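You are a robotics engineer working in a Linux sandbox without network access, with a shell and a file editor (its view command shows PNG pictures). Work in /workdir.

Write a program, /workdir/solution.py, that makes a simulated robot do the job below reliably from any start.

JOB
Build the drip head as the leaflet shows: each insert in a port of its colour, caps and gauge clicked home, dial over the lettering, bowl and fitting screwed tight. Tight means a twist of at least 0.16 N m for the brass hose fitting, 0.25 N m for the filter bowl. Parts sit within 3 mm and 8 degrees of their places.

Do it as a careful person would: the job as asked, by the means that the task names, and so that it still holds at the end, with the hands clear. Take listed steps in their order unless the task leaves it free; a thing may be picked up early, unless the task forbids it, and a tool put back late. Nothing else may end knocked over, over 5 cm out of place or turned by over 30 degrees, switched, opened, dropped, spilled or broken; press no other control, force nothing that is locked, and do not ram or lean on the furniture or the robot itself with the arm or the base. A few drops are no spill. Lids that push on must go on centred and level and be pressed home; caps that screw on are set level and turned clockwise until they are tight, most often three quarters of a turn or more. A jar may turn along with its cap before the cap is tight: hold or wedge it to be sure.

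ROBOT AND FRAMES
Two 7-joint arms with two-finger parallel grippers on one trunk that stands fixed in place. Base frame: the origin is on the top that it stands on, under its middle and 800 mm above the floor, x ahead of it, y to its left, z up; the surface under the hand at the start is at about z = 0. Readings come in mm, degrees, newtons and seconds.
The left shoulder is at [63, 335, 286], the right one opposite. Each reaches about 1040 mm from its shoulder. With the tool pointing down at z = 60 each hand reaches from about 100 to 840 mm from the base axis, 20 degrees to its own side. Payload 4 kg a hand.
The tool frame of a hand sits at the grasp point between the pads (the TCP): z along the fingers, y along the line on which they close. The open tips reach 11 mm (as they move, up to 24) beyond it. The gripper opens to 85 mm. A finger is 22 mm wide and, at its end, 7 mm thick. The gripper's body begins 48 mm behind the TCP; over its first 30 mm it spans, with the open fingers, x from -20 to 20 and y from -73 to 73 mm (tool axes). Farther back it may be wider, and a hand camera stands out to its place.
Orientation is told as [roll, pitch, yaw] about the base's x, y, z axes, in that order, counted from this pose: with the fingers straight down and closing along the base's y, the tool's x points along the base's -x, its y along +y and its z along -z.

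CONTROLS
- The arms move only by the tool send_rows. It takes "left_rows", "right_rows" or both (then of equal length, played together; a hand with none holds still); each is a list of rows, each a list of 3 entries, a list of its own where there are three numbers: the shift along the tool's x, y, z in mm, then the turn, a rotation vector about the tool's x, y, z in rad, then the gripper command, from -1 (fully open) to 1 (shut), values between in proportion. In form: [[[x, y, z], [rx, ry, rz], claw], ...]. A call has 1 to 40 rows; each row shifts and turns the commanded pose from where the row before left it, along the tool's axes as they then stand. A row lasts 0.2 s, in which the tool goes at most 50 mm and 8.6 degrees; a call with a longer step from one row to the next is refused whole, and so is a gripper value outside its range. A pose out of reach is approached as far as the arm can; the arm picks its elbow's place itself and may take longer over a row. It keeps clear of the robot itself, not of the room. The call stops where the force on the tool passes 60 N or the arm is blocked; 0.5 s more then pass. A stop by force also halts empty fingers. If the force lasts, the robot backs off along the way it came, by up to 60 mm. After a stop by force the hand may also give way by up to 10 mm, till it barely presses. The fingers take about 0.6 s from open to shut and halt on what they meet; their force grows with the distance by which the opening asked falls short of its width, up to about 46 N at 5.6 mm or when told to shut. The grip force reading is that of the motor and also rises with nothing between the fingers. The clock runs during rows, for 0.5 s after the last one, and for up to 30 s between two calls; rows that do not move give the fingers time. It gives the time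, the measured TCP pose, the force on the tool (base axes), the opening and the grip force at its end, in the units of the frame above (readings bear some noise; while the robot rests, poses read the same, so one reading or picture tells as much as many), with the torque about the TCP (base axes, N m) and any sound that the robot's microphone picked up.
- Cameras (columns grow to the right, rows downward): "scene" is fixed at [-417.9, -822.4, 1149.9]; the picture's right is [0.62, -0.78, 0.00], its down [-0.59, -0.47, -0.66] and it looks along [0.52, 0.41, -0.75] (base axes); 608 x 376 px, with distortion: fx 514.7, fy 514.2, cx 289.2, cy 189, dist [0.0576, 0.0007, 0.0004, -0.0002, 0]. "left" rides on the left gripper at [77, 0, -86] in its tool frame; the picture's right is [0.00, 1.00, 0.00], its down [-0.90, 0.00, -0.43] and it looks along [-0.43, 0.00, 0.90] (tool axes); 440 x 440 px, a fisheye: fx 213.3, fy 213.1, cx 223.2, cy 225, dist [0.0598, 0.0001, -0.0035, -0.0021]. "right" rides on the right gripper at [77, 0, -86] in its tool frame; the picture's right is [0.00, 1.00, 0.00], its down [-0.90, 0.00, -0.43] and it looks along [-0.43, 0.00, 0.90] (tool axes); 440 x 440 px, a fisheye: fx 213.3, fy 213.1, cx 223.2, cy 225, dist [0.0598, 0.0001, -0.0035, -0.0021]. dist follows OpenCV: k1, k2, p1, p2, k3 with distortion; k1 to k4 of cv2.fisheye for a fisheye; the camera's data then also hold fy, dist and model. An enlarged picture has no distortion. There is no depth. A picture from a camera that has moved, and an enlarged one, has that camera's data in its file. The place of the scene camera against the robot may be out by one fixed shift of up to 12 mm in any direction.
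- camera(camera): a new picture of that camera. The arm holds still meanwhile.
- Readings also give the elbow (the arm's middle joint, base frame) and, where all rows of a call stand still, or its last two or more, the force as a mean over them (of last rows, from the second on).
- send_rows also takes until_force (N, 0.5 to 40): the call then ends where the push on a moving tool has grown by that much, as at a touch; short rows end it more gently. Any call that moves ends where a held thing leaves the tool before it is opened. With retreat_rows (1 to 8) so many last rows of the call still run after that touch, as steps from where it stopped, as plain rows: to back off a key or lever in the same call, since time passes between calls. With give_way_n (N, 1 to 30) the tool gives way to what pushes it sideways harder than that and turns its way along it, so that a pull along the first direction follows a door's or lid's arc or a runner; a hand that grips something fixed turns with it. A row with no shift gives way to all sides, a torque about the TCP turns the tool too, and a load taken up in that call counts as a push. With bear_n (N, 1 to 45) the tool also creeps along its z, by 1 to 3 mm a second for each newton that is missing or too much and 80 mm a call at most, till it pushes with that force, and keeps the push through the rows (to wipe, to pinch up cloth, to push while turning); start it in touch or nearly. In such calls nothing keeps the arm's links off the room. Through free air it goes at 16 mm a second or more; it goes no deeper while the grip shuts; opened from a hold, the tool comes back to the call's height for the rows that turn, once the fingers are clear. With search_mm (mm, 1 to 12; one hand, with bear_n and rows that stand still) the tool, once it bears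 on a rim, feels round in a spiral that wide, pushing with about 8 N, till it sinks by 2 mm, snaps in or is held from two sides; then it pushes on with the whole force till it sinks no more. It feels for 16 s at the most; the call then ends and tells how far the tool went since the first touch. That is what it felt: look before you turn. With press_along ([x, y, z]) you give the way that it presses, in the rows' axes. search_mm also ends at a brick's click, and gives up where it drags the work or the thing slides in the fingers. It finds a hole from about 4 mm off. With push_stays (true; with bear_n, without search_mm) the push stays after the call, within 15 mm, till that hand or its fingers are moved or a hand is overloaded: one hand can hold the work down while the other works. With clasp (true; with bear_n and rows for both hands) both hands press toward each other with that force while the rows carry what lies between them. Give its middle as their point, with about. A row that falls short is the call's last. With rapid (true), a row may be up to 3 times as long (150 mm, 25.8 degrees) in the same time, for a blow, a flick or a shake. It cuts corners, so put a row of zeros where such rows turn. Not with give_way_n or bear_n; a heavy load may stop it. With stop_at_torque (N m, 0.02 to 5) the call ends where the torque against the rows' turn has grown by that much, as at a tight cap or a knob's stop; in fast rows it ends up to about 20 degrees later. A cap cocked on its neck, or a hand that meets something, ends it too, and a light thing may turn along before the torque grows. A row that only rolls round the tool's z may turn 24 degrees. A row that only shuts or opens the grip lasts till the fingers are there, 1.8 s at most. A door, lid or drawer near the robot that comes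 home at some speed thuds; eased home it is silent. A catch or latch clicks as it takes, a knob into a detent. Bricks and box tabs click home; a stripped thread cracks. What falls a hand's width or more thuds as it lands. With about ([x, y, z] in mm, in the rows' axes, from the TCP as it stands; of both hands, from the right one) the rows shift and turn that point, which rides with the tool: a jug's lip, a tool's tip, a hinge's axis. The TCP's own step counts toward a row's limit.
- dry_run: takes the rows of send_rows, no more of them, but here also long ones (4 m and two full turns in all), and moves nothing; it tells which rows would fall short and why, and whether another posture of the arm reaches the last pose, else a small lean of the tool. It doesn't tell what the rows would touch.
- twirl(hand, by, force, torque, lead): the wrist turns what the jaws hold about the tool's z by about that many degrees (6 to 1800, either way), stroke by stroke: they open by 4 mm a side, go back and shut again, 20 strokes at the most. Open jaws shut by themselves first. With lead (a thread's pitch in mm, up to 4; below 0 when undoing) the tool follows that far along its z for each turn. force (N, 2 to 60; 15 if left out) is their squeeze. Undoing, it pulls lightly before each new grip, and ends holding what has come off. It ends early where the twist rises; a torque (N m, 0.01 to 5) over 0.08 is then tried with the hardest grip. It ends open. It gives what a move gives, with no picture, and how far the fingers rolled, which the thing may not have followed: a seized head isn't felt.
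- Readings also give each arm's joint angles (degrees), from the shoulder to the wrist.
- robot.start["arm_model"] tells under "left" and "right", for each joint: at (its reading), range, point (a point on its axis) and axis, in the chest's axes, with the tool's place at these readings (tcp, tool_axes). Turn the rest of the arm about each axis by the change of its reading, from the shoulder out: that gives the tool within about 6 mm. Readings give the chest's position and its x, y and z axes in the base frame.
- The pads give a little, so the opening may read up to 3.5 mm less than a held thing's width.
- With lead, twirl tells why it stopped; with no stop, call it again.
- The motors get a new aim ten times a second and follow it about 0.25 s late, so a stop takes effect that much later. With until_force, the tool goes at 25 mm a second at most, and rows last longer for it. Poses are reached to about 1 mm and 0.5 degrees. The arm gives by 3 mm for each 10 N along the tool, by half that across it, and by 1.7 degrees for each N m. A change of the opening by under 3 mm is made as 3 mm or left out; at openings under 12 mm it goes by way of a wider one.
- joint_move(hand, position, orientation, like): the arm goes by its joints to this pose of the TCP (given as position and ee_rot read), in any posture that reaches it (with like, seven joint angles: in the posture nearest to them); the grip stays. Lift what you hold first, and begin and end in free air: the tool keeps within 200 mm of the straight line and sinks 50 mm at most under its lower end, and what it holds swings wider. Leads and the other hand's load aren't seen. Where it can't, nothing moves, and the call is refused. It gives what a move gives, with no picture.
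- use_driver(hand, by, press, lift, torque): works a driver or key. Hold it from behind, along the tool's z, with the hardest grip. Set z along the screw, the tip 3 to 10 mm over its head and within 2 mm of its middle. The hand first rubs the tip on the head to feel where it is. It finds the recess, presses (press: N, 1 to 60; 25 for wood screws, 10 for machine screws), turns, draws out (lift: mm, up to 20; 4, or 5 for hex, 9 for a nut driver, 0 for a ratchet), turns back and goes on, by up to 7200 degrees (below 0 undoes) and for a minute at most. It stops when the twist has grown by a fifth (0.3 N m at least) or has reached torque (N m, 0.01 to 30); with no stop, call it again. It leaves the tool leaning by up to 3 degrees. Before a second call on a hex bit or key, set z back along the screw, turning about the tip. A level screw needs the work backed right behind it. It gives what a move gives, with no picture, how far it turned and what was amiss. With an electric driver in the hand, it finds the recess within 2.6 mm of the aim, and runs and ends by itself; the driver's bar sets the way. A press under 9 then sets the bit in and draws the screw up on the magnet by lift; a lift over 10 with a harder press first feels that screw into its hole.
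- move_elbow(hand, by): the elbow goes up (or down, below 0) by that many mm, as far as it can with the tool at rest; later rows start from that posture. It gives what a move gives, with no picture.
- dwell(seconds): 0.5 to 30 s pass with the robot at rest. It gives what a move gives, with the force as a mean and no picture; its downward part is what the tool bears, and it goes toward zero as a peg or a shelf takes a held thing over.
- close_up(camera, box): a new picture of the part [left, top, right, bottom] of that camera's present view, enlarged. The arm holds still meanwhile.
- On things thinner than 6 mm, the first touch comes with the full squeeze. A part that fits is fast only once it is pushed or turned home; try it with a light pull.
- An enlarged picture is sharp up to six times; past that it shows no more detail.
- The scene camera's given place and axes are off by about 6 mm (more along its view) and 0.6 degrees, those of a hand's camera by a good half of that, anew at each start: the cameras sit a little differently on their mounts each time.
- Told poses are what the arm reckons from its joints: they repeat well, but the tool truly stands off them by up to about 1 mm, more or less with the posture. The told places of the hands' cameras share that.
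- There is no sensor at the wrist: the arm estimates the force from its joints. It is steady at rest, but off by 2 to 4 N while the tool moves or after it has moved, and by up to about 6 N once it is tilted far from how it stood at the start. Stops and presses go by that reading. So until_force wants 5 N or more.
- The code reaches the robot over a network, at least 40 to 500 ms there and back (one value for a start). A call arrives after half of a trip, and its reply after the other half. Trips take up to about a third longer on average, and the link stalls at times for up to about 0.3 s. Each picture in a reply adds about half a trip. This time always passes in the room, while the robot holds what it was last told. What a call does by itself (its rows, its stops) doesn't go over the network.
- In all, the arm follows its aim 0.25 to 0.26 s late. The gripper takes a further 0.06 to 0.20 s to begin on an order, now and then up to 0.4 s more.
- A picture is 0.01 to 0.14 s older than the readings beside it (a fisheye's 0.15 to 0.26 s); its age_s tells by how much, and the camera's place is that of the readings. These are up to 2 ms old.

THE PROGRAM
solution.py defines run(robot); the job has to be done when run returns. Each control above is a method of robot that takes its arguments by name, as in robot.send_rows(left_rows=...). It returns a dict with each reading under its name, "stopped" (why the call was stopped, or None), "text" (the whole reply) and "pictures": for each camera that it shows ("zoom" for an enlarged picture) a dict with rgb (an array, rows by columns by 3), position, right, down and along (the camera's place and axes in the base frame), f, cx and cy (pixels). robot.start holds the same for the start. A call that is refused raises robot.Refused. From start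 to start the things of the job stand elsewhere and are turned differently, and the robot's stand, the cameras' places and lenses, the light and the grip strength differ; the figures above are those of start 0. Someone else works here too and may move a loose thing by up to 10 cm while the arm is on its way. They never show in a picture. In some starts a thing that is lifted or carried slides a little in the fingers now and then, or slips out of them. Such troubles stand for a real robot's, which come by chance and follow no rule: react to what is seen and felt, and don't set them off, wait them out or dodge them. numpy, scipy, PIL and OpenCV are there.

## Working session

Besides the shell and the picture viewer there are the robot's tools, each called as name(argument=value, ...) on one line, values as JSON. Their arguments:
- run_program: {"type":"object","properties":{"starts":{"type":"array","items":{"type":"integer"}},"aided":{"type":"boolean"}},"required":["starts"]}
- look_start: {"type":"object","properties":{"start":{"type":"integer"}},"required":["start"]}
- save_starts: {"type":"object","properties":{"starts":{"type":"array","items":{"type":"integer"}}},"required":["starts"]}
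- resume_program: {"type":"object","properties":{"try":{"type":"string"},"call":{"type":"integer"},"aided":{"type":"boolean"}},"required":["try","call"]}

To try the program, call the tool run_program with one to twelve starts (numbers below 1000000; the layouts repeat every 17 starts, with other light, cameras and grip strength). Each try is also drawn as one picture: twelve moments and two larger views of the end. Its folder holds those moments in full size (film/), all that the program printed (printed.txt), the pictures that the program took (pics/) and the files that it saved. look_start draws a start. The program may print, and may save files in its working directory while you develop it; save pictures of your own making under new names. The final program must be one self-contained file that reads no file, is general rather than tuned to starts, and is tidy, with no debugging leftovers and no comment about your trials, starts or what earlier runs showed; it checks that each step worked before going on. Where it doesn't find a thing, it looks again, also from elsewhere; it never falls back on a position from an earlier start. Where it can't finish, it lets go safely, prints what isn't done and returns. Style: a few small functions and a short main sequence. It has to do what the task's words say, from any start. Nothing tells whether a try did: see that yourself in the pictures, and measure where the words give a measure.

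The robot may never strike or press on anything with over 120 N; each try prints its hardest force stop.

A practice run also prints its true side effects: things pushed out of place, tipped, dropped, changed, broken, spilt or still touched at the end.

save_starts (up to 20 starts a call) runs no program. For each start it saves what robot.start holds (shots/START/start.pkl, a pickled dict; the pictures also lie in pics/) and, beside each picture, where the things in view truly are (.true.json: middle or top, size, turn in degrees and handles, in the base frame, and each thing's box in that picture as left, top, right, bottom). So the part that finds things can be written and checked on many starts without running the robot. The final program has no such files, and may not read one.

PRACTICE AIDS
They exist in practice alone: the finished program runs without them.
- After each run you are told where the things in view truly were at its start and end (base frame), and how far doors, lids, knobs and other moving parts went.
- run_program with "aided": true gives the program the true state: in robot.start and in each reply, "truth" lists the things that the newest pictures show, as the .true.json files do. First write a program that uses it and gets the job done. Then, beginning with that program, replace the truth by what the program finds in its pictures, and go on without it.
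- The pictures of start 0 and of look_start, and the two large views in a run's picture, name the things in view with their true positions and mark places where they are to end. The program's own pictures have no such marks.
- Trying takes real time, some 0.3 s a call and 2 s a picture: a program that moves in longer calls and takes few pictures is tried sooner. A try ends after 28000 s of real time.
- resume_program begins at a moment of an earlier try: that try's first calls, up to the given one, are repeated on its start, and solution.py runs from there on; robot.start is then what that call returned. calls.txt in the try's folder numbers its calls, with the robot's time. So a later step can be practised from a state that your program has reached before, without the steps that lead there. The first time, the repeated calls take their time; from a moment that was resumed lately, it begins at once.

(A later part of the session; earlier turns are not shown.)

```bash
cd /workdir && cat src/40_sight.py src/50_world.py
```

```text
# ---------------------------------------------------------------- seeing

GREY, BLACK = "grey", "black"


def sample(image, pixels):
    count = pixels.size // 2
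    rows = np.resize(np.float32(pixels), (count // 256 + 1, 256, 2))
    values = cv2.remap(image, rows, None, cv2.INTER_LINEAR, borderMode=cv2.BORDER_REPLICATE)
    return values.reshape(rows.size // 2, -1)[:count].reshape(*pixels.shape[:-1], -1)


class View:
    """An enlarged picture of a hand's camera."""

    def __init__(self, picture, hand):
        self.hand, self.told = hand, camera_pose(picture)
        self.focal, self.centre = picture["f"], np.array([picture["cx"], picture["cy"]])
        self.size = np.array(picture["rgb"].shape[1::-1])
        self.rgb = picture["rgb"].astype(np.float32)
        self.soft = cv2.GaussianBlur(self.rgb, (0, 0), 1.5)
        self.light = ndimage.maximum_filter(self.soft.max(-1), int(45 * self.scale(self.target(20)))) + 1
        self.tone = np.sqrt(self.rgb + 4)
        self.fingers = placed(hand.pose, finger_solids(hand.read("opening")))
        self.fields = {}

    @property
    def camera(self):
        return self.told @ self.hand.mount

    def rays(self, vectors):
        lens = np.array([[self.focal, 0, self.centre[0]], [0, self.focal, self.centre[1]], Z])
        return vectors @ (self.camera[:3, :3] @ lens.T)

    def pixels(self, points):
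        rays = self.rays(points - self.camera[:3, 3])
        return rays[..., :2] / np.maximum(rays[..., 2:], 1)

    def shows(self, points, margin=0):
        pixels = self.pixels(points)
        return ((pixels > margin) & (pixels < self.size - 1 - margin)).all(-1)

    def target(self, height):
        """The point at that height in the middle of the picture."""
        ray = self.camera[:3, :3] @ [*((self.size / 2 - self.centre) / self.focal), 1]
        return self.camera[:3, 3] + ray * (height - self.camera[2, 3]) / ray[2]

    def scale(self, point):
        """Pixels to the millimetre at that point."""
        return self.focal / max((point - self.camera[:3, 3]) @ self.camera[:3, 2], 1)

    def field(self, blur):
        """The direction of the edges as a doubled angle; its length is 1 on a clear edge."""
        blur = max(1, round(2 * blur) / 2)
        if blur not in self.fields:
            tone = cv2.GaussianBlur(self.tone, (0, 0), blur)
            dy, dx = np.multiply(np.gradient(tone, axis=(0, 1)), blur)
            doubled = np.stack([dx * dx - dy * dy, 2 * dx * dy], -1).sum(2)
            energy = (dx * dx + dy * dy).sum(2)
            energy = np.maximum(energy, 0.35 * cv2.GaussianBlur(energy, (0, 0), 1.5 * blur))
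            self.fields[blur] = np.float32(doubled / (energy[..., None] + 0.01))
        return self.fields[blur]

    def tint(self, points, colour):
        """How like a colour the picture is at the points, from 0 to 1."""
        pixels = self.pixels(points)
        rgb = sample(self.soft, pixels)
        saturation = np.ptp(rgb, axis=-1) / (rgb.max(-1) + 12)
        if colour in (GREY, BLACK):
            dark = np.clip((0.9 - rgb.max(-1) / sample(self.light, pixels)[..., 0]) / 0.2, 0, 1)
            return np.clip((0.3 - saturation) / 0.12, 0, 1) * (dark if colour == BLACK else 1)
        hue = cv2.cvtColor(rgb.reshape(1, -1, 3), cv2.COLOR_RGB2HSV)[0, :, 0].reshape(saturation.shape)
        off = np.abs((hue - colour[0] + 180) % 360 - 180)
        return np.clip((26 - off) / 12, 0, 1) * np.clip(2 * saturation / colour[1] - 1, 0, 1)

    def stripes(self, arcs):
        """How finely striped the picture is along some arcs that run side by side."""
        tone = sample(self.tone, self.pixels(arcs)).mean((0, 2))
        return np.abs(tone - ndimage.median_filter(tone, 9)).mean()

    def trace(self, shape, T, spacing, screens=None):
        """A shape's outline in this view: points in space and their normals in the picture."""
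        inverse = np.linalg.inv(T)
        points, tangents = shape.outline(carry(inverse, [self.camera[:3, 3]])[0], spacing)
        points, tangents = carry(T, points), tangents @ T[:3, :3].T
        if screens is not None:
            seen = self.shows(points, 3) & ~hidden(points, self.camera[:3, 3], self.fingers + screens)
            points, tangents = points[seen], tangents[seen]
        along = unit(self.pixels(points + 0.1 * tangents) - self.pixels(points))
        return points, along[:, ::-1] * (1, -1)

    def agreement(self, points, normals, blur, shifts=np.zeros((1, 3))):
        """How well edges in the picture follow an outline under each of the shifts."""
        if len(points) < 10:
            return np.zeros(len(shifts))
        nx, ny = normals.T
        doubled = np.stack([nx * nx - ny * ny, 2 * nx * ny], -1)
        doubled = np.float32(doubled - doubled.mean(0)).ravel()
        u, v, w = (np.float32(self.rays(points - self.camera[:3, 3])).T[:, None]
                   + np.float32(self.rays(shifts)).T[..., None])
        found = cv2.remap(self.field(blur * self.scale(points[0])), u / w, v / w, cv2.INTER_LINEAR)
        return found.reshape(len(shifts), -1) @ doubled / max(doubled @ doubled, 0.7 * len(points))

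    def edges(self, pixels, normals, reach):
        """How far along its normal each pixel is from the likeliest edge, and how sure that is."""
        steps = np.arange(-reach - 1.5, reach + 1.6, 0.5)
        tone = sample(cv2.GaussianBlur(self.tone, (0, 0), 1.0),
                      pixels[:, None] + steps[:, None] * normals[:, None])
        slope = np.linalg.norm(tone[:, 2:] - tone[:, :-2], axis=-1)
        before, here, after, steps = slope[:, :-2], slope[:, 1:-1], slope[:, 2:], steps[2:-2]
        peaks = here * (here >= np.maximum(before, after))
        best = np.arange(len(pixels)), (np.sqrt(peaks) * np.exp(-(steps / reach) ** 2)).argmax(1)
        bend = np.maximum(2 * here[best] - before[best] - after[best], 1e-6)
        offsets = steps[best[1]] + 0.25 * np.clip((after[best] - before[best]) / bend, -1, 1)
        return offsets, np.clip((peaks[best] - 0.05) / 0.2, 0, 1)


def nudge(frame, change):
    """A small shift and turn, told in the axes of `frame`."""
    return frame @ pose(change[:3]) @ turn(change[3:]) @ np.linalg.inv(frame)


def refine(shape, T, views, frame, spread, screens=(), reaches=(3, 2, 1.2, 0.8, 0.6)):
    """Fits a pose to the edges; `spread` is how far it may shift and turn in `frame`."""
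    change, prior = np.zeros(6), 1 / np.square(spread)
    for reach in reaches:
        now = nudge(frame, change)
        slopes, gaps, weights = [np.zeros((0, 6))], [[]], [[]]
        for view in views:
            points, normals = view.trace(shape, now @ T, 1.5, list(screens))
            if len(points) > 5:
                pixels, scale = view.pixels(points), view.scale(points[0])
                offsets, sure = view.edges(pixels, normals, max(reach * scale, 2))
                steps = np.array([nudge(frame, change + 0.01 * e) for e in np.eye(6)])
                moved = view.pixels(carry(steps @ np.linalg.inv(now), points)) - pixels
                slopes.append((moved * normals).sum(-1).T / 0.01 / scale)
                gaps.append(offsets / scale)
                weights.append(sure * min(scale / 3, 1) ** 2)
        slopes, gaps, weights = map(np.concatenate, (slopes, gaps, weights))
        step = np.zeros(6)
        for _ in range(6):
            trust = 4 * weights / (1 + ((gaps - slopes @ step) / (0.35 * reach)) ** 2)
            step = np.linalg.solve(slopes.T * trust @ slopes + np.diag(prior),
                                   slopes.T @ (trust * gaps) - prior * change)
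        change += step
    return nudge(frame, change) @ T


def match(shape, T, view, screens=()):
    """How well a view bears out a pose: near 1 at best, near 0 if there is nothing."""
    return view.agreement(*view.trace(shape, T, 1.5, list(screens)), 0.4)[0]


def sweep(shape, T, shifts, view, blur, screens=None):
    """The agreement of a view with a pose under each of many small shifts."""
    return view.agreement(*view.trace(shape, T, 2.5 * blur, screens), blur, shifts)


def patch(reach, step):
    line = np.arange(-reach, reach + step / 2, step)
    return lattice(line, line, [0])


# ---------------------------------------------------------------- the kit and the bench

HUES = {"red": 2, "green": 127, "blue": 221}


class Kind:
    """A sort of part. `middle` is the height of its body's middle; a colour is hue, saturation."""

    def __init__(self, name, count, colour, middle, *pieces):
        self.name, self.count, self.colour, self.middle = name, count, colour, middle
        self.shape = Shape(*pieces)
        self.radius = max(r for r, _ in pieces[0][1])
        self.step = 1 + self.radius / 7
        self.height = max(carry(frame, [z * Z + r * X for r, z in profile])[:, 2].max()
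                          for frame, profile, _ in pieces)
        self.marks = lattice((-0.4 * self.radius, 0.4 * self.radius), (-0.4 * self.radius, 0.4 * self.radius),
                             middle + np.array([-0.4, 0.4]) * min(middle, self.height - middle))
        frame, profile, _ = pieces[0]
        body = [z for r, z in profile if r > 0.85 * self.radius]
        self.bars = [(frame @ pose((body[0] + body[-1]) / 2 * Z), (body[-1] - body[0]) / 2, 2 * self.radius)]
        self.ends = [np.eye(4)]
        if len(pieces) == 1 and profile[0][0] == profile[-1][0]:
            self.ends.append(pose(self.height * Z) @ turn(Y, 180))
        if len(pieces) == 1:
            self.bars.append((pose(self.height / 2 * Z) @ turn(Y, 90) @ turn(Z, 90), max(profile[-1][0], 3), self.height))

    def standing(self, heading=0.0):
        return turn(Z, heading)

    def lying(self, heading):
        """On its side with its middle over the origin and its top toward the heading."""
        lift = 10 if self is GAUGE else self.radius
        return turn(Z, heading + 180) @ pose(lift * Z) @ turn(Y, -90) @ pose(-self.middle * Z)

    def rests(self):
        """The ways in which it can be at rest, as far as its outline tells them apart."""
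        standing = np.arange(0, 180, 10) if self is GAUGE else [0]
        lying = np.arange(0, 360 if self in (CAP, FITTING, BOWL, GAUGE) else 180, 15)
        groups = [[self.standing(h) for h in standing], [self.lying(h) for h in lying]]
        return groups[:1] if self is SEAL else groups


SEAL = Kind("seal", 1, (17, 0.45), 3, turned([(27, 0), (27, 6)], [(20.3, 6)]))
SEAL.marks = np.array([turn(Z, a)[:3, 0] * 23.6 + 6 * Z for a in range(0, 360, 45)])
STRAINER = Kind("strainer", 1, GREY, 14, turned([(6.8, 0), (8, 1.2), (8, 26.8), (6.8, 28)]))
SCREEN = Kind("screen", 1, GREY, 25, turned([(13.45, 0), (13.45, 50)], [(10, 0), (10, 50)]))
FITTING = Kind("fitting", 1, (43, 0.5), 16, turned(
    [(16.7, 0), (16.7, 32), (8, 32), (8, 41.8), (6.3, 44), (8, 46.7), (8, 56.3), (6.8, 58)]))
BOWL = Kind("bowl", 1, (183, 0.25), 37, turned(
    [(26.6, 0), (26.6, 66), (26, 71), (19, 74.3), (10, 76.5), (2, 77.2)], [(21.5, 0), (26, 71)]))
INSERTS = {name: Kind(f"{name} insert", 2, (hue, 0.22), 14,
                      turned([(6.1, 0), (7, 0.9), (7, 27.1), (6.1, 28)]))
           for name, hue in HUES.items()}
CAP = Kind("cap", 6, BLACK, 16.5, turned(
    [(14, 0), (14, 30.9), (12, 33), (2.4, 33), (2.4, 39.6), (3.3, 39.6), (2, 47)]))
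GAUGE = Kind("gauge", 1, GREY, 49,
             turned([(22, -10), (22, 10)], frame=pose(49 * Z) @ turn(Y, -90)),
             turned([(5, 0), (5, 15), (7, 15), (7, 27)]))
STEMS = {FITTING: (38, 56, FITTING.colour), GAUGE: (4, 22, FITTING.colour), CAP: (38, 44, BLACK)}

# The manifold's frame has its origin on the table under the gauge's socket and y toward the inlet.
DECK = 49.0
PORTS = lattice((-25, 25), (-147.5, -97.5, -47.5), [0])
SOCKET, BOSS, INLET = lattice([0], (0, 76.3, 146.3), [0])
PORT = [(10.6, DECK), (10.6, 63.2)], [(8.15, 63.2), (14.5, DECK), (18.6, DECK)]
MANIFOLD = Shape(
    *[turned(*PORT, pose(port)) for port in PORTS],
    turned([(9.9, DECK), (9.9, 65.4)], [(6.1, 65.4)], pose(SOCKET)),
    turned([(19.5, DECK), (19.5, 65.7), (18, 67.6), (8.85, 67.6), (8.85, 84.4)], (), pose(BOSS)),
    turned([(11.5, DECK), (11.5, 63.5)], [(9.3, 63.5)], pose(INLET)))

# What parts can rest on, and what stands about, in the manifold's frame.
TABLE = box((-520, -590, -100), (700, 1200, 0))
BOARD = box((-112.5, -351, 0), (107.5, 356, 13))
BLOCK = box((-48, -173, 0), (48, 173, DECK))
RAILS = box((-15, 273, 0), (15, 336, 21))
HOLDER = rod((64.5, 226, 0), (64.5, 226, 30), 15)
SPRAYER = placed(pose((-30, -421, 0)) @ turn(Z, 17), [
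    rod((0, -18, 0), (0, -18, 120), 25), rod((0, 18, 0), (0, 18, 120), 25),
    box((-16, -62, 120), (16, 20, 160)), box((-16, -62, 155), (16, 42, 218))])
LEANING = [(pose((x, 0, 0)) @ turn(Y, 27) @ frame, half) for x, (frame, half) in (
    (120, box((0, -325, -10), (150, 110, 310))),
    (104, box((0, 130, -10), (200, 400, 420))),
    (86, box((0, 352, -10), (100, 520, 220))))]
WATERING_CAN = [rod((325, -378, 30), (135, -401, 265), 22), box((300, -470, 0), (600, -300, 300)),
                rod((160, -398, 230), (300, -385, 260), 15)]
TOOLS = [rod((22, 578, 0), (22, 578, 60), 46), box((-102, 497, 0), (-68, 600, 35)), box((-130, 570, 0), (-40, 790, 45))]
SCENERY = SPRAYER + LEANING + WATERING_CAN + TOOLS


def ground(points, floors):
    """The points, put down on the highest of the floors beneath them."""
    points = np.array(points, float) * (1, 1, 0)
    for frame, half in floors:
        top = frame[2, 3] + half[2]
        over = distance(points * (1, 1, 0) + (top - 0.01) * Z, [(frame, half)]) < 0
        points[over, 2] = np.maximum(points[over, 2], top)
    return points
```

```bash
cd /workdir && cat src/55_find.py src/60_bench.py
```

```text
def scan(shape, rests, spots, views, screens, blur):
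    """For each spot, the best agreement of the views with any of the rests there, and which."""
    sums, counts = np.zeros((len(rests), len(spots))), np.zeros(len(spots))
    cells = spots[:, :2] // 110 @ (1, 100)
    for cell in np.unique(cells):
        inside = np.flatnonzero(cells == cell)
        middle = spots[inside].mean(0)
        for view in views:
            seen = inside[view.shows(spots[inside] + 25 * Z, 10)]
            seen = seen[~hidden(spots[seen] + 25 * Z, view.camera[:3, 3], screens, range(0, 300, 20))]
            if len(seen):
                counts[seen] += 1
                sums[:, seen] += [sweep(shape, pose(middle) @ rest, spots[seen] - middle, view, blur)
                                  for rest in rests]
    return sums.max(0) / (counts + 0.3), sums.argmax(0)


def peaks(spots, scores, count, apart):
    """The indices of the best spots that lie apart from one another."""
    scores, found = scores.copy(), []
    while len(found) < count and scores.max(initial=0) > 0:
        found.append(scores.argmax())
        scores[np.linalg.norm(spots[:, :2] - spots[found[-1], :2], axis=1) < apart] = 0
    return found


def find_manifold(views):
    """The pose under which all nine round features of the manifold lie on round edges."""
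    xs, ys = np.arange(100, 500, 2.5), np.arange(-850, 600, 2.5)
    spots = lattice(xs, ys, [0])
    scores = scan(Shape(turned(*PORT)), [np.eye(4)], spots, views, [], 1.4)[0]
    guesses = np.array([pose(spots[i]) @ turn(Z, heading) @ pose(-port) for port in PORTS
                        for i in peaks(spots, scores, 4, 25) for heading in range(360)])
    cells = (carry(guesses, [*PORTS, SOCKET, BOSS, INLET]) - spots[0])[..., :2] / 2.5
    means = ndimage.map_coordinates(scores.reshape(len(xs), -1), cells.T, order=1).mean(0)
    return guesses[means.argmax()] if means.max() > 0.4 else None


def shifted(shape, tries, views, shifts, screens=(), blur=0.8):
    """The best of some poses, each under all of the shifts."""
    scores = np.array([sum(sweep(shape, T, shifts, view, blur, list(screens)) for view in views)
                       for T in tries])
    which, where = np.unravel_index(scores.argmax(), scores.shape)
    return pose(shifts[where]) @ tries[which]


def fit_mount(hand, views, manifold):
    """Corrects a camera's mount so that its views agree about the manifold's pose."""
    def adopt(guess):
        hand.mount = nudge(np.eye(4), guess[:6])
        return manifold @ pose((*guess[6:8], 0)) @ turn(Z, guess[8])

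    def misses(guess):
        T = adopt(guess)
        gaps = [(view.pixels(carry(T, points)) - pixels).ravel() / scale for view, points, pixels, scale in seen]
        return np.concatenate(gaps + [guess[:6] / (5, 5, 5, 0.4, 0.4, 0.4)])

    guess = np.zeros(9)
    for reach, slack in ((12, 4), (2, 1), (0, 0.5)):
        T, seen = adopt(guess), []
        for view in views:
            frame = pose(view.target(58))
            tries = [nudge(frame, a * np.eye(6)[5]) @ T for a in (-slack / 3, 0, slack / 3)]
            fit = refine(MANIFOLD, shifted(MANIFOLD, tries, [view], patch(reach, 1)), [view], frame,
                         slack * np.array([1, 1, 1, 0.2, 0.2, 0.4]))
            if match(MANIFOLD, fit, view) > 0.35:
                points = view.trace(MANIFOLD, fit, 15, [])[0]
                seen.append((view, carry(np.linalg.inv(fit), points), view.pixels(points),
                             view.scale(frame[:3, 3])))
        if len(seen) < 4:
            raise Trouble(f"the {hand.side} camera does not make out the manifold")
        guess = optimize.least_squares(misses, guess, loss="soft_l1", f_scale=0.3).x
    return adopt(guess)


class Part:
    """A part, where it is, and how sure that is."""

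    def __init__(self, kind, T, score=1.0):
        self.kind, self.pose, self.score = kind, T, score
        self.moves = 0

    @property
    def centre(self):
        return carry(self.pose, [self.kind.middle * Z])[0]

    @property
    def stands(self):
        return self.pose[2, 2] > 0.8

    @property
    def solids(self):
        return placed(self.pose, self.kind.shape.solids)

    def corners(self, margin):
        """The corners of a box round it."""
        side = self.kind.radius + margin
        return carry(self.pose, lattice((-side, side), (-side, side), (0, self.kind.height)))

    def overlaps(self, other):
        return min(distance(carry(a.pose, a.kind.marks), b.solids).min()
                   for a, b in ((self, other), (other, self))) < 0.5


def likeness(kind, T, views, screens):
    """How well the views bear out a part at that pose, in outline and colour."""
    scores, weights = [0], [0.1]
    for view in views:
        points, normals = view.trace(kind.shape, T, 1.5, screens)
        if len(points) > 20:
            colour = view.tint(carry(T, kind.marks), kind.colour).mean()
            scores.append(view.agreement(points, normals, 0.4, patch(0.5, 0.5)).max() * min(1, 0.2 + 1.3 * colour))
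            weights.append(len(points) / len(view.trace(kind.shape, T, 1.5)[0]))
    return np.average(scores, weights=weights)


def fit_resting(kind, T, views, screens, reach):
    """A part near that pose, fitted as one that rests on something level."""
    frame, stands = pose(carry(T, [kind.middle * Z])[0]), T[2, 2] > 0.8
    turns = [0] if stands and kind is not GAUGE else range(-12, 13, 4)
    T = shifted(kind.shape, [nudge(frame, a * np.eye(6)[5]) @ T for a in turns], views, patch(reach, 1), screens)
    frame, lean = pose(carry(T, [kind.middle * Z])[0]), 0.02 if stands else 1.0
    T = refine(kind.shape, T, views, frame, (3, 3, 0.2, lean, lean, 5), screens, (2, 1.2, 0.8, 0.6))
    return Part(kind, dial_forward(T, views) if kind is GAUGE else T, likeness(kind, T, views, screens))


def sense(kind, T, view):
    """How well a stem's colour or the bowl's ribs bear out the way in which a lying part points."""
    if kind in STEMS:
        low, high, colour = STEMS[kind]
        return 0.2 * view.tint(carry(T, lattice([0], [0], np.linspace(low, high, 6))), colour).mean()
    eye = carry(np.linalg.inv(T), [view.camera[:3, 3]])[0]
    a = np.arctan2(eye[1], eye[0]) + np.linspace(-1, 1, 110)
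    arcs = kind.radius * np.stack([np.cos(a), np.sin(a), 0 * a], -1) + np.arange(8)[:, None, None] * Z
    bands = np.array([carry(T, arcs + z * Z) for z in (54, 12)])
    ribs, smooth = map(view.stripes, bands)
    return 0.2 * (ribs - smooth) / (ribs + smooth + 0.01) * view.shows(bands).all()


def fit_either_way(kind, T, views, screens, reach, margin):
    """A resting part; if it lies, it is taken to point another way where that fits better by the margin."""
    def support(T):
        return np.mean([sense(kind, T, view) for view in views])

    seen = fit_resting(kind, T, views, screens, reach)
    if seen.stands or len(kind.ends) == 2 or seen.score < 0.2:
        return seen
    turns = range(20, 341, 10) if kind is GAUGE else [180]
    tries = [nudge(pose(seen.centre), a * np.eye(6)[5]) @ seen.pose for a in turns]
    other = fit_resting(kind, max(tries, key=support), views, screens, reach)
    return other if other.score + support(other.pose) > seen.score + support(seen.pose) + margin else seen


def tinted(kind, spots, views):
    """How far each spot shows the kind's colour, on average over the views."""
    marks = kind.marks if kind is SEAL else lattice([0], [0], (8, 16, 24))
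    sums, counts = np.zeros(len(spots)), np.full(len(spots), 0.01)
    for view in views:
        seen = view.shows(spots + 15 * Z)
        if seen.any():
            sums[seen] += view.tint(spots[seen, None] + marks, kind.colour).mean(1)
            counts[seen] += 1
    return sums / counts


def candidates(kind, rests, spots, views, screens):
    """The likeliest places of a kind of part among the spots, each fitted to the views."""
    tint = tinted(kind, spots, views) if kind.colour != GREY else np.ones(len(spots))
    spots, tint, found = spots[tint > 0.2], tint[tint > 0.2], []
    scores, which = scan(kind.shape, rests, spots, views, screens, kind.step / 2)
    for i in peaks(spots, scores * np.minimum(0.2 + tint, 1), 2 * kind.count + 3, kind.radius + 4):
        near = [view for view in views if view.shows(spots[i] + 25 * Z)]
        about = nearby(screens, np.concatenate([np.linspace(spots[i], v.camera[:3, 3], 12) for v in near]), 70)
        found.append(fit_either_way(kind, pose(spots[i]) @ rests[which[i]], near, about, 5, 0))
    return found


def fit_held(kind, T, view, screens):
    """A part near that pose, fitted as one that may have slid or tipped between the pads."""
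    tool = view.hand.pose
    shifts = lattice(np.arange(-2, 2.1), [0], np.arange(-4, 14.1)) @ tool[:3, :3].T
    tries = [nudge(tool, a * np.eye(6)[4]) @ T for a in (0, -8, 8)]
    slid = shifted(kind.shape, tries, [view], shifts, screens)
    fits = [refine(kind.shape, start, [view], tool, (0.3, 0.2, 2, 0.3, 1, 0.3), screens) for start in (T, slid)]
    scores = [likeness(kind, fit, [view], screens) for fit in fits]
    best = int(scores[1] > scores[0] + 0.08)
    return Part(kind, fits[best], scores[best])


def dial_forward(T, views):
    """The gauge's pose, turned round if the ticks of its dial show on the other side."""
    evidence = 0
    for view in views:
        facing = T[:3, 0] @ unit(view.camera[:3, 3] - carry(T, [49 * Z])[0])
        face = T @ pose(49 * Z) @ turn(Y, np.copysign(90, facing))
        rings = carry(face, [circle(r, 10, r / 30)[0] for r in (14, 15, 16, 17)])
        if abs(facing) > 0.2 and view.shows(rings).all():
            evidence += facing * np.clip(np.log(view.stripes(rings) / 0.062 + 0.01), -1, 1)
    return T @ turn(Z, 180 * (evidence > 0.03))


def port_colours(manifold, views):
    """The colour of each port; there are two of each."""
    names = 2 * list(HUES)
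    tints = np.zeros((len(PORTS), len(names)))
    for view in views:
        for row, port in zip(tints, PORTS):
            ring = carry(manifold, port + circle(16.5, DECK, 5)[0])
            if view.shows(ring).all():
                row += [view.tint(ring, INSERTS[name].colour).mean() for name in names]
    return [names[k] for k in optimize.linear_sum_assignment(-tints)[1]]


# ---------------------------------------------------------------- what the robot knows

ALL_ROUND = (135, 45, -45, -135)


class Bench:
    """The two hands and what is known about the things in front of them."""

    def __init__(self, robot):
        self.hands = [Hand(robot, "left"), Hand(robot, "right")]
        self.scenery = TRUNK + [box((100, -900, -100), (900, 900, 240)), box((450, -900, 0), (900, 900, 300))]
        self.loose, self.fitted, self.doubted = [], [], []
        self.manifold = self.origin = None
        self.part = self.move = None
        self.surveys = 0

    @property
    def floors(self):
        if self.origin is None:
            return []
        return placed(self.origin, [TABLE, BOARD, RAILS]) + placed(self.manifold, [BLOCK])

    def obstacles(self, but=None):
        """Everything but the floors. The poses of fitted parts are told in the manifold's frame."""
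        built = MANIFOLD.solids + [BLOCK] + [solid for seat in self.fitted if seat is not but for solid in seat.solids]
        return (self.scenery + ([] if self.manifold is None else placed(self.manifold, built))
                + [solid for part in self.loose if part is not but for solid in part.solids])

    def screens(self, but=None):
        """What can hide a part from a camera."""
        return [solid for solid in self.obstacles(but) if solid is not self.scenery[-1]]

    def travel(self, hand, goal, then=(), but=None):
        """Takes a hand to a pose, once the other one is out of the way."""
        other = self.hands[hand is self.hands[0]]
        if not other.bearing:
            self.park(other)
        if hand.twisted and not len(hand.load):
            self.park(hand)
        return hand.travel(goal, self.obstacles(but) + self.floors + other.solids(), then)

    def park(self, hand):
        """Takes an empty hand up and aside, and leaves its arm in an easy posture."""
        side = 1 if hand.side == "left" else -1
        place, yaw = [260, 676 * side, 370], -90 * side
        there = (np.linalg.norm(hand.aim[:3, 3] - place) < 30
                 or hand.travel(tool_pose(place, yaw), self.obstacles() + self.floors))
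        if not there:
            hand.feel((370 - hand.aim[2, 3]) * Z, 12)
        if hand.pose[2, 3] > 300 and (hand.twisted or not there):
            hand.unwind(place, yaw)
        if np.linalg.norm(hand.aim[:3, 3] - place) > 30:
            raise Trouble(f"the {hand.side} arm finds no way to its resting place")

    def photograph(self, ys, xs=(180, 380)):
        """Views of the bench from high up, from each of these places along it."""
        views = []
        for k, y in sorted(enumerate(ys), key=lambda stop: (stop[1] > 0, abs(stop[1]))):
            hand, side = (self.hands[0], 1) if y > 0 else (self.hands[1], -1)
            if self.travel(hand, tool_pose((250 + 70 * (k % 2), y - 77 * side, 330), -90 * side)):
                views += [hand.look(lattice((-120, 120), (-120, 120), [20]) + (x, y, 0)) for x in xs]
        return views

    def surround(self, spot, stations, hand=None):
        """Views of a spot; a station is a yaw, a height and the reach of the view in x and y."""
        hand = hand or min(self.hands, key=lambda each: abs(np.linalg.norm(spot - SHOULDERS[each.side]) - 520))
        out, views = unit((spot - SHOULDERS[hand.side]) * (1, 1, 0)), []
        places = [spot * (1, 1, 0) + back * out for back in sorted(range(-200, 200, 10), key=abs)]
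        hand.asked = FULL_OPENING
        for yaw, height, x, y in stations:
            yaw += np.degrees(np.arctan2(out[1], out[0])) + 180
            tools = np.array([tool_pose(place + height * Z, yaw) for place in places])
            if self.travel(hand, tools[np.argmin(np.maximum(strain(hand.side, tools), 0.3))]):
                views.append(hand.look(places[0] + lattice((-x, x), (-y, y), [40])))
        return views

    def find_manifold(self):
        for hand in self.hands:
            hand.move(raised(hand.aim, 360 - hand.aim[2, 3]))
        views = []
        for ys in ((0, -200, -400), (100, 300, 500, -100, -300, -500, -700)):
            views += self.photograph(ys)
            found = find_manifold(views)
            if found is not None:
                return self.lay_out(found)
        raise Trouble("the manifold is nowhere to be seen")

    def lay_out(self, manifold):
        self.manifold = self.origin = manifold
        self.scenery = TRUNK + placed(manifold, SCENERY + [HOLDER])

    def calibrate(self, hand):
        """Looks at the manifold from all round, near and far, to correct the camera's mount."""
        line = carry(self.manifold, lattice([0], np.arange(-60, 160, 10), [0]))
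        spot = line[np.argmin(np.maximum(np.linalg.norm(line - SHOULDERS[hand.side], axis=1), 690))]
        stations = [(yaw, 150, 45, 95) for yaw in ALL_ROUND] + [(yaw, 310, 45, 140) for yaw in (-60, 60)]
        return fit_mount(hand, self.surround(spot, stations, hand), self.manifold)

    def refit(self, views, place, screens=(), reach=5, turns=(0,)):
        """Corrects the manifold's pose by views of a place on it; tells whether they show it."""
        if not views:
            return False
        shape = Shape(*MANIFOLD.pieces, *[(seat.pose @ frame, profile, rings) for seat in self.fitted
                                          for frame, profile, rings in seat.kind.shape.pieces])
        frame, screens = self.manifold @ pose(place + DECK * Z), [*screens, *placed(self.manifold, shape.solids)]
        tries = [nudge(frame, a * np.eye(6)[5]) @ self.manifold for a in turns]
        step = 1 + reach / 55
        starts = [self.manifold, shifted(shape, tries, views, patch(reach, step), screens, 0.6 * step)]
        fits = [refine(shape, start, views, frame, (2, 2, 0.02, 0.01, 0.01, 0.15 * len(views)), screens,
                       (1.5 * step, 1, 0.6)) for start in starts]
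        scores = [sum(match(shape, fit, view, screens) for view in views) / len(views) for fit in fits]
        if max(scores) > 0.3:
            self.manifold = fits[np.argmax(scores)]
        return max(scores) > 0.3

    def examine(self, place):
        """Views of a place on the manifold from all round, once the manifold's pose is made sure of."""
        for _ in range(2):
            views = self.surround(carry(self.manifold, [place])[0], [(yaw, 210, 50, 50) for yaw in ALL_ROUND])
            if self.refit(views, place):
                return views
            views = self.surround(self.manifold[:3, 3], [(yaw, 300, 110, 210) for yaw in ALL_ROUND])
            self.refit(views, SOCKET, reach=110, turns=np.arange(-30, 31, 1.5))
        raise Trouble("the manifold is not where it was")

    def missing(self, kind):
        return kind.count - sum(part.kind is kind for part in self.loose + self.fitted)

    def spots(self, kind, standing, views, middle, reach):
        """The places in the views at which a part of that kind could be at rest."""
        if kind is GAUGE and standing:
            spots = carry(self.origin @ HOLDER[0], patch(4, 2))
        else:
            spots = carry(self.origin, lattice(np.arange(-480, 260, kind.step), np.arange(-590, 700, kind.step), [0]))
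        spots = spots[np.linalg.norm((spots - middle)[:, :2], axis=1) < reach]
        spots = ground(spots[sum((view.shows(spots) for view in views), np.zeros(len(spots))) > 0], self.floors)
        return spots if kind is GAUGE and standing else spots[distance(spots + 8 * Z, self.obstacles()) > 4]

    def detect(self, views, middle, reach, least):
        """Looks in the views for the parts whose places are not known, the plainest kinds first."""
        for group in ([SEAL, BOWL, FITTING, *INSERTS.values()], [CAP, GAUGE, SCREEN], [STRAINER]):
            found, screens = [], self.screens()
            for kind in filter(self.missing, group):
                for lying, rests in enumerate(kind.rests()):
                    spots = self.spots(kind, not lying, views, middle, reach)
                    for part in candidates(kind, rests, spots, views, screens):
                        part.score *= 0.75 if lying and kind in (SCREEN, STRAINER) else 1
                        part.score *= 0.85 ** min(self.doubts(part), 2)
                        found.append(part)
            for part in sorted(found, key=lambda p: -p.score):
                if part.score > least and self.missing(part.kind) and not any(map(part.overlaps, self.loose)):
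                    self.loose.append(part)

    def survey(self):
        """Finds all loose parts anew; after the first time, farther out and from other places."""
        for hand in self.hands:
            hand.grip(FULL_OPENING)
        far, xs = (550, (-20, 180, 380)) if self.surveys else (450, (180, 380))
        ys = self.origin[1, 3] + np.arange(-far, far + 1, 100) + (0, 50, -25, 25)[self.surveys % 4]
        views = self.photograph(ys, xs)
        self.surveys += 1
        self.loose = []
        self.detect(views, self.origin[:3, 3], far + 110, 0.25)
        return views

    def search(self, place):
        """Looks round a place for the parts whose places are not known."""
        self.detect(self.surround(place, [(yaw, 280, 115, 115) for yaw in ALL_ROUND]), place, 150, 0.42)

    def choose(self, kind):
        """The loose part to go on with: one already moved, or the freest, or what hems that in."""
        if not any(part.kind is kind for part in self.loose):
            self.survey()
        parts = [part for part in self.loose if part.kind is kind]
        if not parts:
            raise Trouble(f"no loose {kind.name} is to be seen")
        part = max(parts, key=lambda part: 100 * (part.moves > 0) + 50 * part.score - 30 * self.doubts(part)
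                   + min(distance(part.centre, self.obstacles(part)), 50))
        close = [other for other in self.loose if self.doubts(part) > self.doubts(other) + 1
                 and distance(part.centre, other.solids) < kind.radius + 40]
        return (close + [part])[0]

    def doubts(self, part):
        """How often a part has given trouble in the place where it is."""
        return sum(other.kind is part.kind and other.overlaps(part) for other in self.doubted)
```

```bash
cd /workdir && cat src/65_plan.py
```

```text
# ---------------------------------------------------------------- choosing how to move a part

HOVER = 70
HEADINGS = range(0, 360, 15)


class Hold:
    """The tool's pose in a part's frame, the width between the pads, and the room left on the way in."""

    def __init__(self, tool, width, room, cost):
        self.tool, self.width, self.room, self.cost = tool, width, room, cost

    def fits(self, kind):
        """Whether the tool is near enough to the part's axis to fit the part from this hold."""
        return abs(self.tool[2, 2]) > np.cos(np.radians(3 if kind in (FITTING, BOWL) else 43))


def holds(part, floors):
    """The ways to take a part: across one of its bars, as deep as the floor allows."""
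    if part.kind is SEAL:
        for yaw, lean in itertools.product(HEADINGS, (0, -7, 7)):
            yield Hold(tool_pose((0, 0, 0), yaw) @ turn(Y, lean) @ pose(-tip_reach(46) * Z), 26, 19, abs(lean) / 10)
        return
    for endwise, (frame, half, width) in enumerate(part.kind.bars):
        bar, tip = part.pose @ frame, tip_reach(width)
        line = carry(bar, np.arange(0.5 - half, half)[:, None] * Z)
        tips = lattice((-11, 11), np.outer((-1, 1), (width / 2, width / 2 + 14)).ravel(), [tip])
        offsets = lattice((0, -3, 3, -6, 6) if endwise else [0], [0], np.linspace(-half, half, 7))
        for heading, lean in itertools.product((0, 180) if endwise else HEADINGS, range(0, 360, 10)):
            centred = turn(Z, heading) @ turn(Y, lean) @ DOWN @ pose((10 - tip) * Z)
            if upright(bar @ centred):
                for tool in off_floor(bar @ np.array([pose(offset) for offset in offsets]) @ centred, tips, floors):
                    cost = looseness(carry(np.linalg.inv(tool), line) - tip * Z) + endwise
                    yield from (Hold(np.linalg.inv(part.pose) @ tool, width, room, cost) for room in (7, 3.5)
                                if cost < np.inf and width + 2 * room < FULL_OPENING)


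def off_floor(tools, tips, floors):
    """The tool poses, lifted along their pads till the finger tips clear the floor."""
    corners = carry(tools, tips)
    depths = ground(corners.reshape(-1, 3), floors).reshape(corners.shape) - corners
    up = Z - tools[0, :3, 1] * tools[0, 2, 1]
    return [pose(up / up[2] * max(0, depth + 1.5)) @ tool for tool, depth in zip(tools, depths[..., 2].max(1))]


def looseness(line):
    """How poor a hold is whose line of touch has these points, a millimetre apart, told from the tips."""
    x, _, depth = -line.T
    length = np.sum((abs(x) < 10.5) & (depth > 0.5))
    if length < 5 or depth[abs(x) < 20].max() > 38:
        return np.inf
    return max(0, 2 - length / 10, 5 - length / 2) + abs(x.mean()) / 20


def upright(tools):
    return (tools[..., 2, 2] < -0.45) & (abs(tools[..., 2, 1]) < 0.4)


def effort(hand, tools):
    """For each tool pose, how awkward it is for an arm; infinite where it is out of the question."""
    load = np.max([strain(hand.side, T) for T in (tools, tools @ pose(-HOVER * Z), raised(tools, 60))], axis=0)
    cost = 2 * load ** 2 + 2 * (1 + tools[:, 2, 2]) + 2 * abs(tools[:, 2, 1])
    return np.where((load < 1) & upright(tools), cost, np.inf)


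def risk(tools, width, room, obstacles, floors, own=()):
    """For each tool pose, how near the hand comes to things as it opens or shuts there and leaves."""
    opening = width + 2 * room
    fingers = np.vstack([finger_points(width), finger_points(opening), finger_points(opening) - 35 * Z])
    body = np.vstack([body_points(opening), body_points(opening)[::2] - HOVER * Z])
    near = np.minimum(clearance(tools, fingers, obstacles), clearance(tools, finger_points(opening), own))
    near[clearance(tools, finger_points(opening + 3), floors) < 0.2] = 0
    far = np.minimum(clearance(tools, body, obstacles + floors), clearance(raised(tools, 50), body[::2], obstacles))
    return np.where((near > 1) & (far > 3), 4 * np.exp(-near.clip(0) / 3) + 3 * np.exp(-far.clip(0) / 10), np.inf)


def placings(bench, hand, part, hold, goals, extras=0):
    """What it costs to let go of a part at each of the goals; only the easier ones are weighed."""
    tools = goals @ hold.tool
    costs = effort(hand, tools) + extras
    easy = np.argsort(costs)[:min(np.isfinite(costs).sum(), 60)]
    risks = np.full(len(goals), np.inf)
    if len(easy):
        risks[easy] = risk(tools[easy], hold.width, hold.room, bench.obstacles(part), bench.floors)
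    return costs + risks


def free_spots(bench, part, seat):
    """A few level places with room round them, from which the seat is easy to reach."""
    floors, size = bench.floors, max(part.kind.radius, part.kind.height / 2)
    spots = ground(carry(bench.origin, lattice(np.arange(-170, 100, 10), np.arange(-450, 450, 15), [0])), floors)
    level = np.all([ground(spots + p, floors)[:, 2] == spots[:, 2] for p in circle(size + 4, 0, size / 2)[0]], axis=0)
    spots = spots[level & (spots[:, 2] < 20)]
    room = distance(spots + 15 * Z, bench.obstacles(part) + placed(bench.origin, [RAILS])) - size
    room = np.where(spots[:, 2] > 1, room, np.minimum(room, distance(spots, placed(bench.origin, [BOARD])) - size))
    tools = np.array([tool_pose(spot + 40 * Z, 180) for spot in [*spots, seat]])
    loads = [strain(hand.side, tools) for hand in bench.hands]
    load = np.min([np.maximum(each[:-1], each[-1]) for each in loads], axis=0)
    way = np.linalg.norm(spots - part.centre, axis=1) + np.linalg.norm(spots - seat, axis=1)
    return spots[peaks(spots, (room > 22) * (400 + np.minimum(room, 50) - 50 * load.clip(0, 2) - way / 8), 6, 70)]


def prospects(bench, part, rest, goals, seats):
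    """For each pose in which a part can be laid down, what it then costs to bring it upright."""
    ways, costs = {}, np.full(len(goals), np.inf)
    for hold in sorted(holds(Part(part.kind, rest), [TABLE]), key=lambda hold: hold.cost):
        if upright(hold.tool) and abs((rest @ hold.tool)[2, 1]) < 0.1 and (part.kind is not GAUGE or hold.fits(GAUGE)):
            ways.setdefault(tuple(hold.tool[:3, :3].round(1).ravel()), hold)
    for hand, hold in itertools.product(bench.hands, ways.values()):
        then = placings(bench, hand, part, hold, seats).min() if part.kind is GAUGE else 0
        costs = np.minimum(costs, placings(bench, hand, part, hold, goals, then))
    return costs


def destinations(bench, part, seat):
    """Where a part may go next, with what that costs later: its seat, onto its foot, onto its side."""
    kind, place = part.kind, bench.manifold @ seat.at(seat.release)
    turns = np.array([turn(Z, heading) @ end for heading in HEADINGS for end in kind.ends])
    seats = place @ (turns[:1] if kind is GAUGE else turns)
    if kind is seat.kind:
        yield "seat", seats, 0
    spots = [pose(spot) for spot in free_spots(bench, part, place[:3, 3])]

    def detour(goals):
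        return sum(np.linalg.norm(goals[:, :3, 3] - end, axis=1) for end in (part.centre, place[:3, 3])) / 400

    if spots and kind is not GAUGE:
        goals = np.concatenate([spot @ turns for spot in spots])
        yield "stand", goals, 5 + 4 * part.moves + detour(goals)
    for roll in () if not spots else (0, 180) if kind is GAUGE else () if part.stands else (0,):
        rest = kind.lying(0) @ turn(Z, roll)
        goals = np.array([spot @ turn(Z, heading) @ rest for spot in spots for heading in HEADINGS])
        later = np.minimum(prospects(bench, part, rest, goals, seats), 15)
        yield "lay", goals, 9 + 5 * part.moves + detour(goals) + later


class Move:
    """One hand's way to take a part, and the poses in which it can let go of it, the best first."""

    def __init__(self, hand, hold, purpose, goals, costs):
        self.hand, self.hold, self.purpose, self.cost = hand, hold, purpose, costs.min()
        self.goals = goals[np.argsort(costs)[:np.isfinite(costs).sum()]]


def pickings(bench, part):
    """The hands and holds with which a part can be taken, the cheapest first."""
    options, found = list(holds(part, bench.floors)), []
    for width, room in {(hold.width, hold.room) for hold in options}:
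        alike = [hold for hold in options if (hold.width, hold.room) == (width, room)]
        tools = part.pose @ np.array([hold.tool for hold in alike])
        costs = risk(tools, width, room, bench.obstacles(part), bench.floors, part.solids) + [hold.cost for hold in alike]
        for hand in bench.hands:
            totals = costs + effort(hand, tools) + 0.3 * (np.linalg.norm(hand.aim[:3, 3] - part.centre) > 400)
            totals += np.clip(-3 * tools[:, 2, 0] - 1, 0, 1)
            for T in hand.failures:
                alike_in = np.linalg.norm(tools - T, axis=1) < (0.6, 0.6, 0.4, 40)
                totals += alike_in[:, 3] + 2 * alike_in.all(1)
            found += [(total, hand, hold) for total, hold in zip(totals, alike) if total < np.inf]
    return sorted(found, key=lambda option: option[0])


def plan(bench, part, seat):
    """The moves that bring a part nearer to its seat, the best first."""
    picks, moves = pickings(bench, part), []
    marks = [(0, 0, 0), (0, 0, 30), (30 * (part.kind is GAUGE), 0, 0)]
    for purpose, goals, extras in destinations(bench, part, seat):
        known = {}
        for cost, hand, hold in picks:
            if len(moves) > 20 and cost + np.min(extras) > min(move.cost for move in moves):
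                break
            if purpose != "seat" or hold.fits(part.kind):
                key = hand, *np.round(carry(np.linalg.inv(hold.tool), marks).ravel() / 2)
                if key not in known:
                    known[key] = placings(bench, hand, part, hold, goals, extras)
                if known[key].min() < np.inf:
                    moves.append(Move(hand, hold, purpose, goals, cost + known[key]))
        if len(moves) > 20 and min(move.cost for move in moves) < np.min(extras) + 5:
            break
    return sorted(moves, key=lambda move: move.cost)
```

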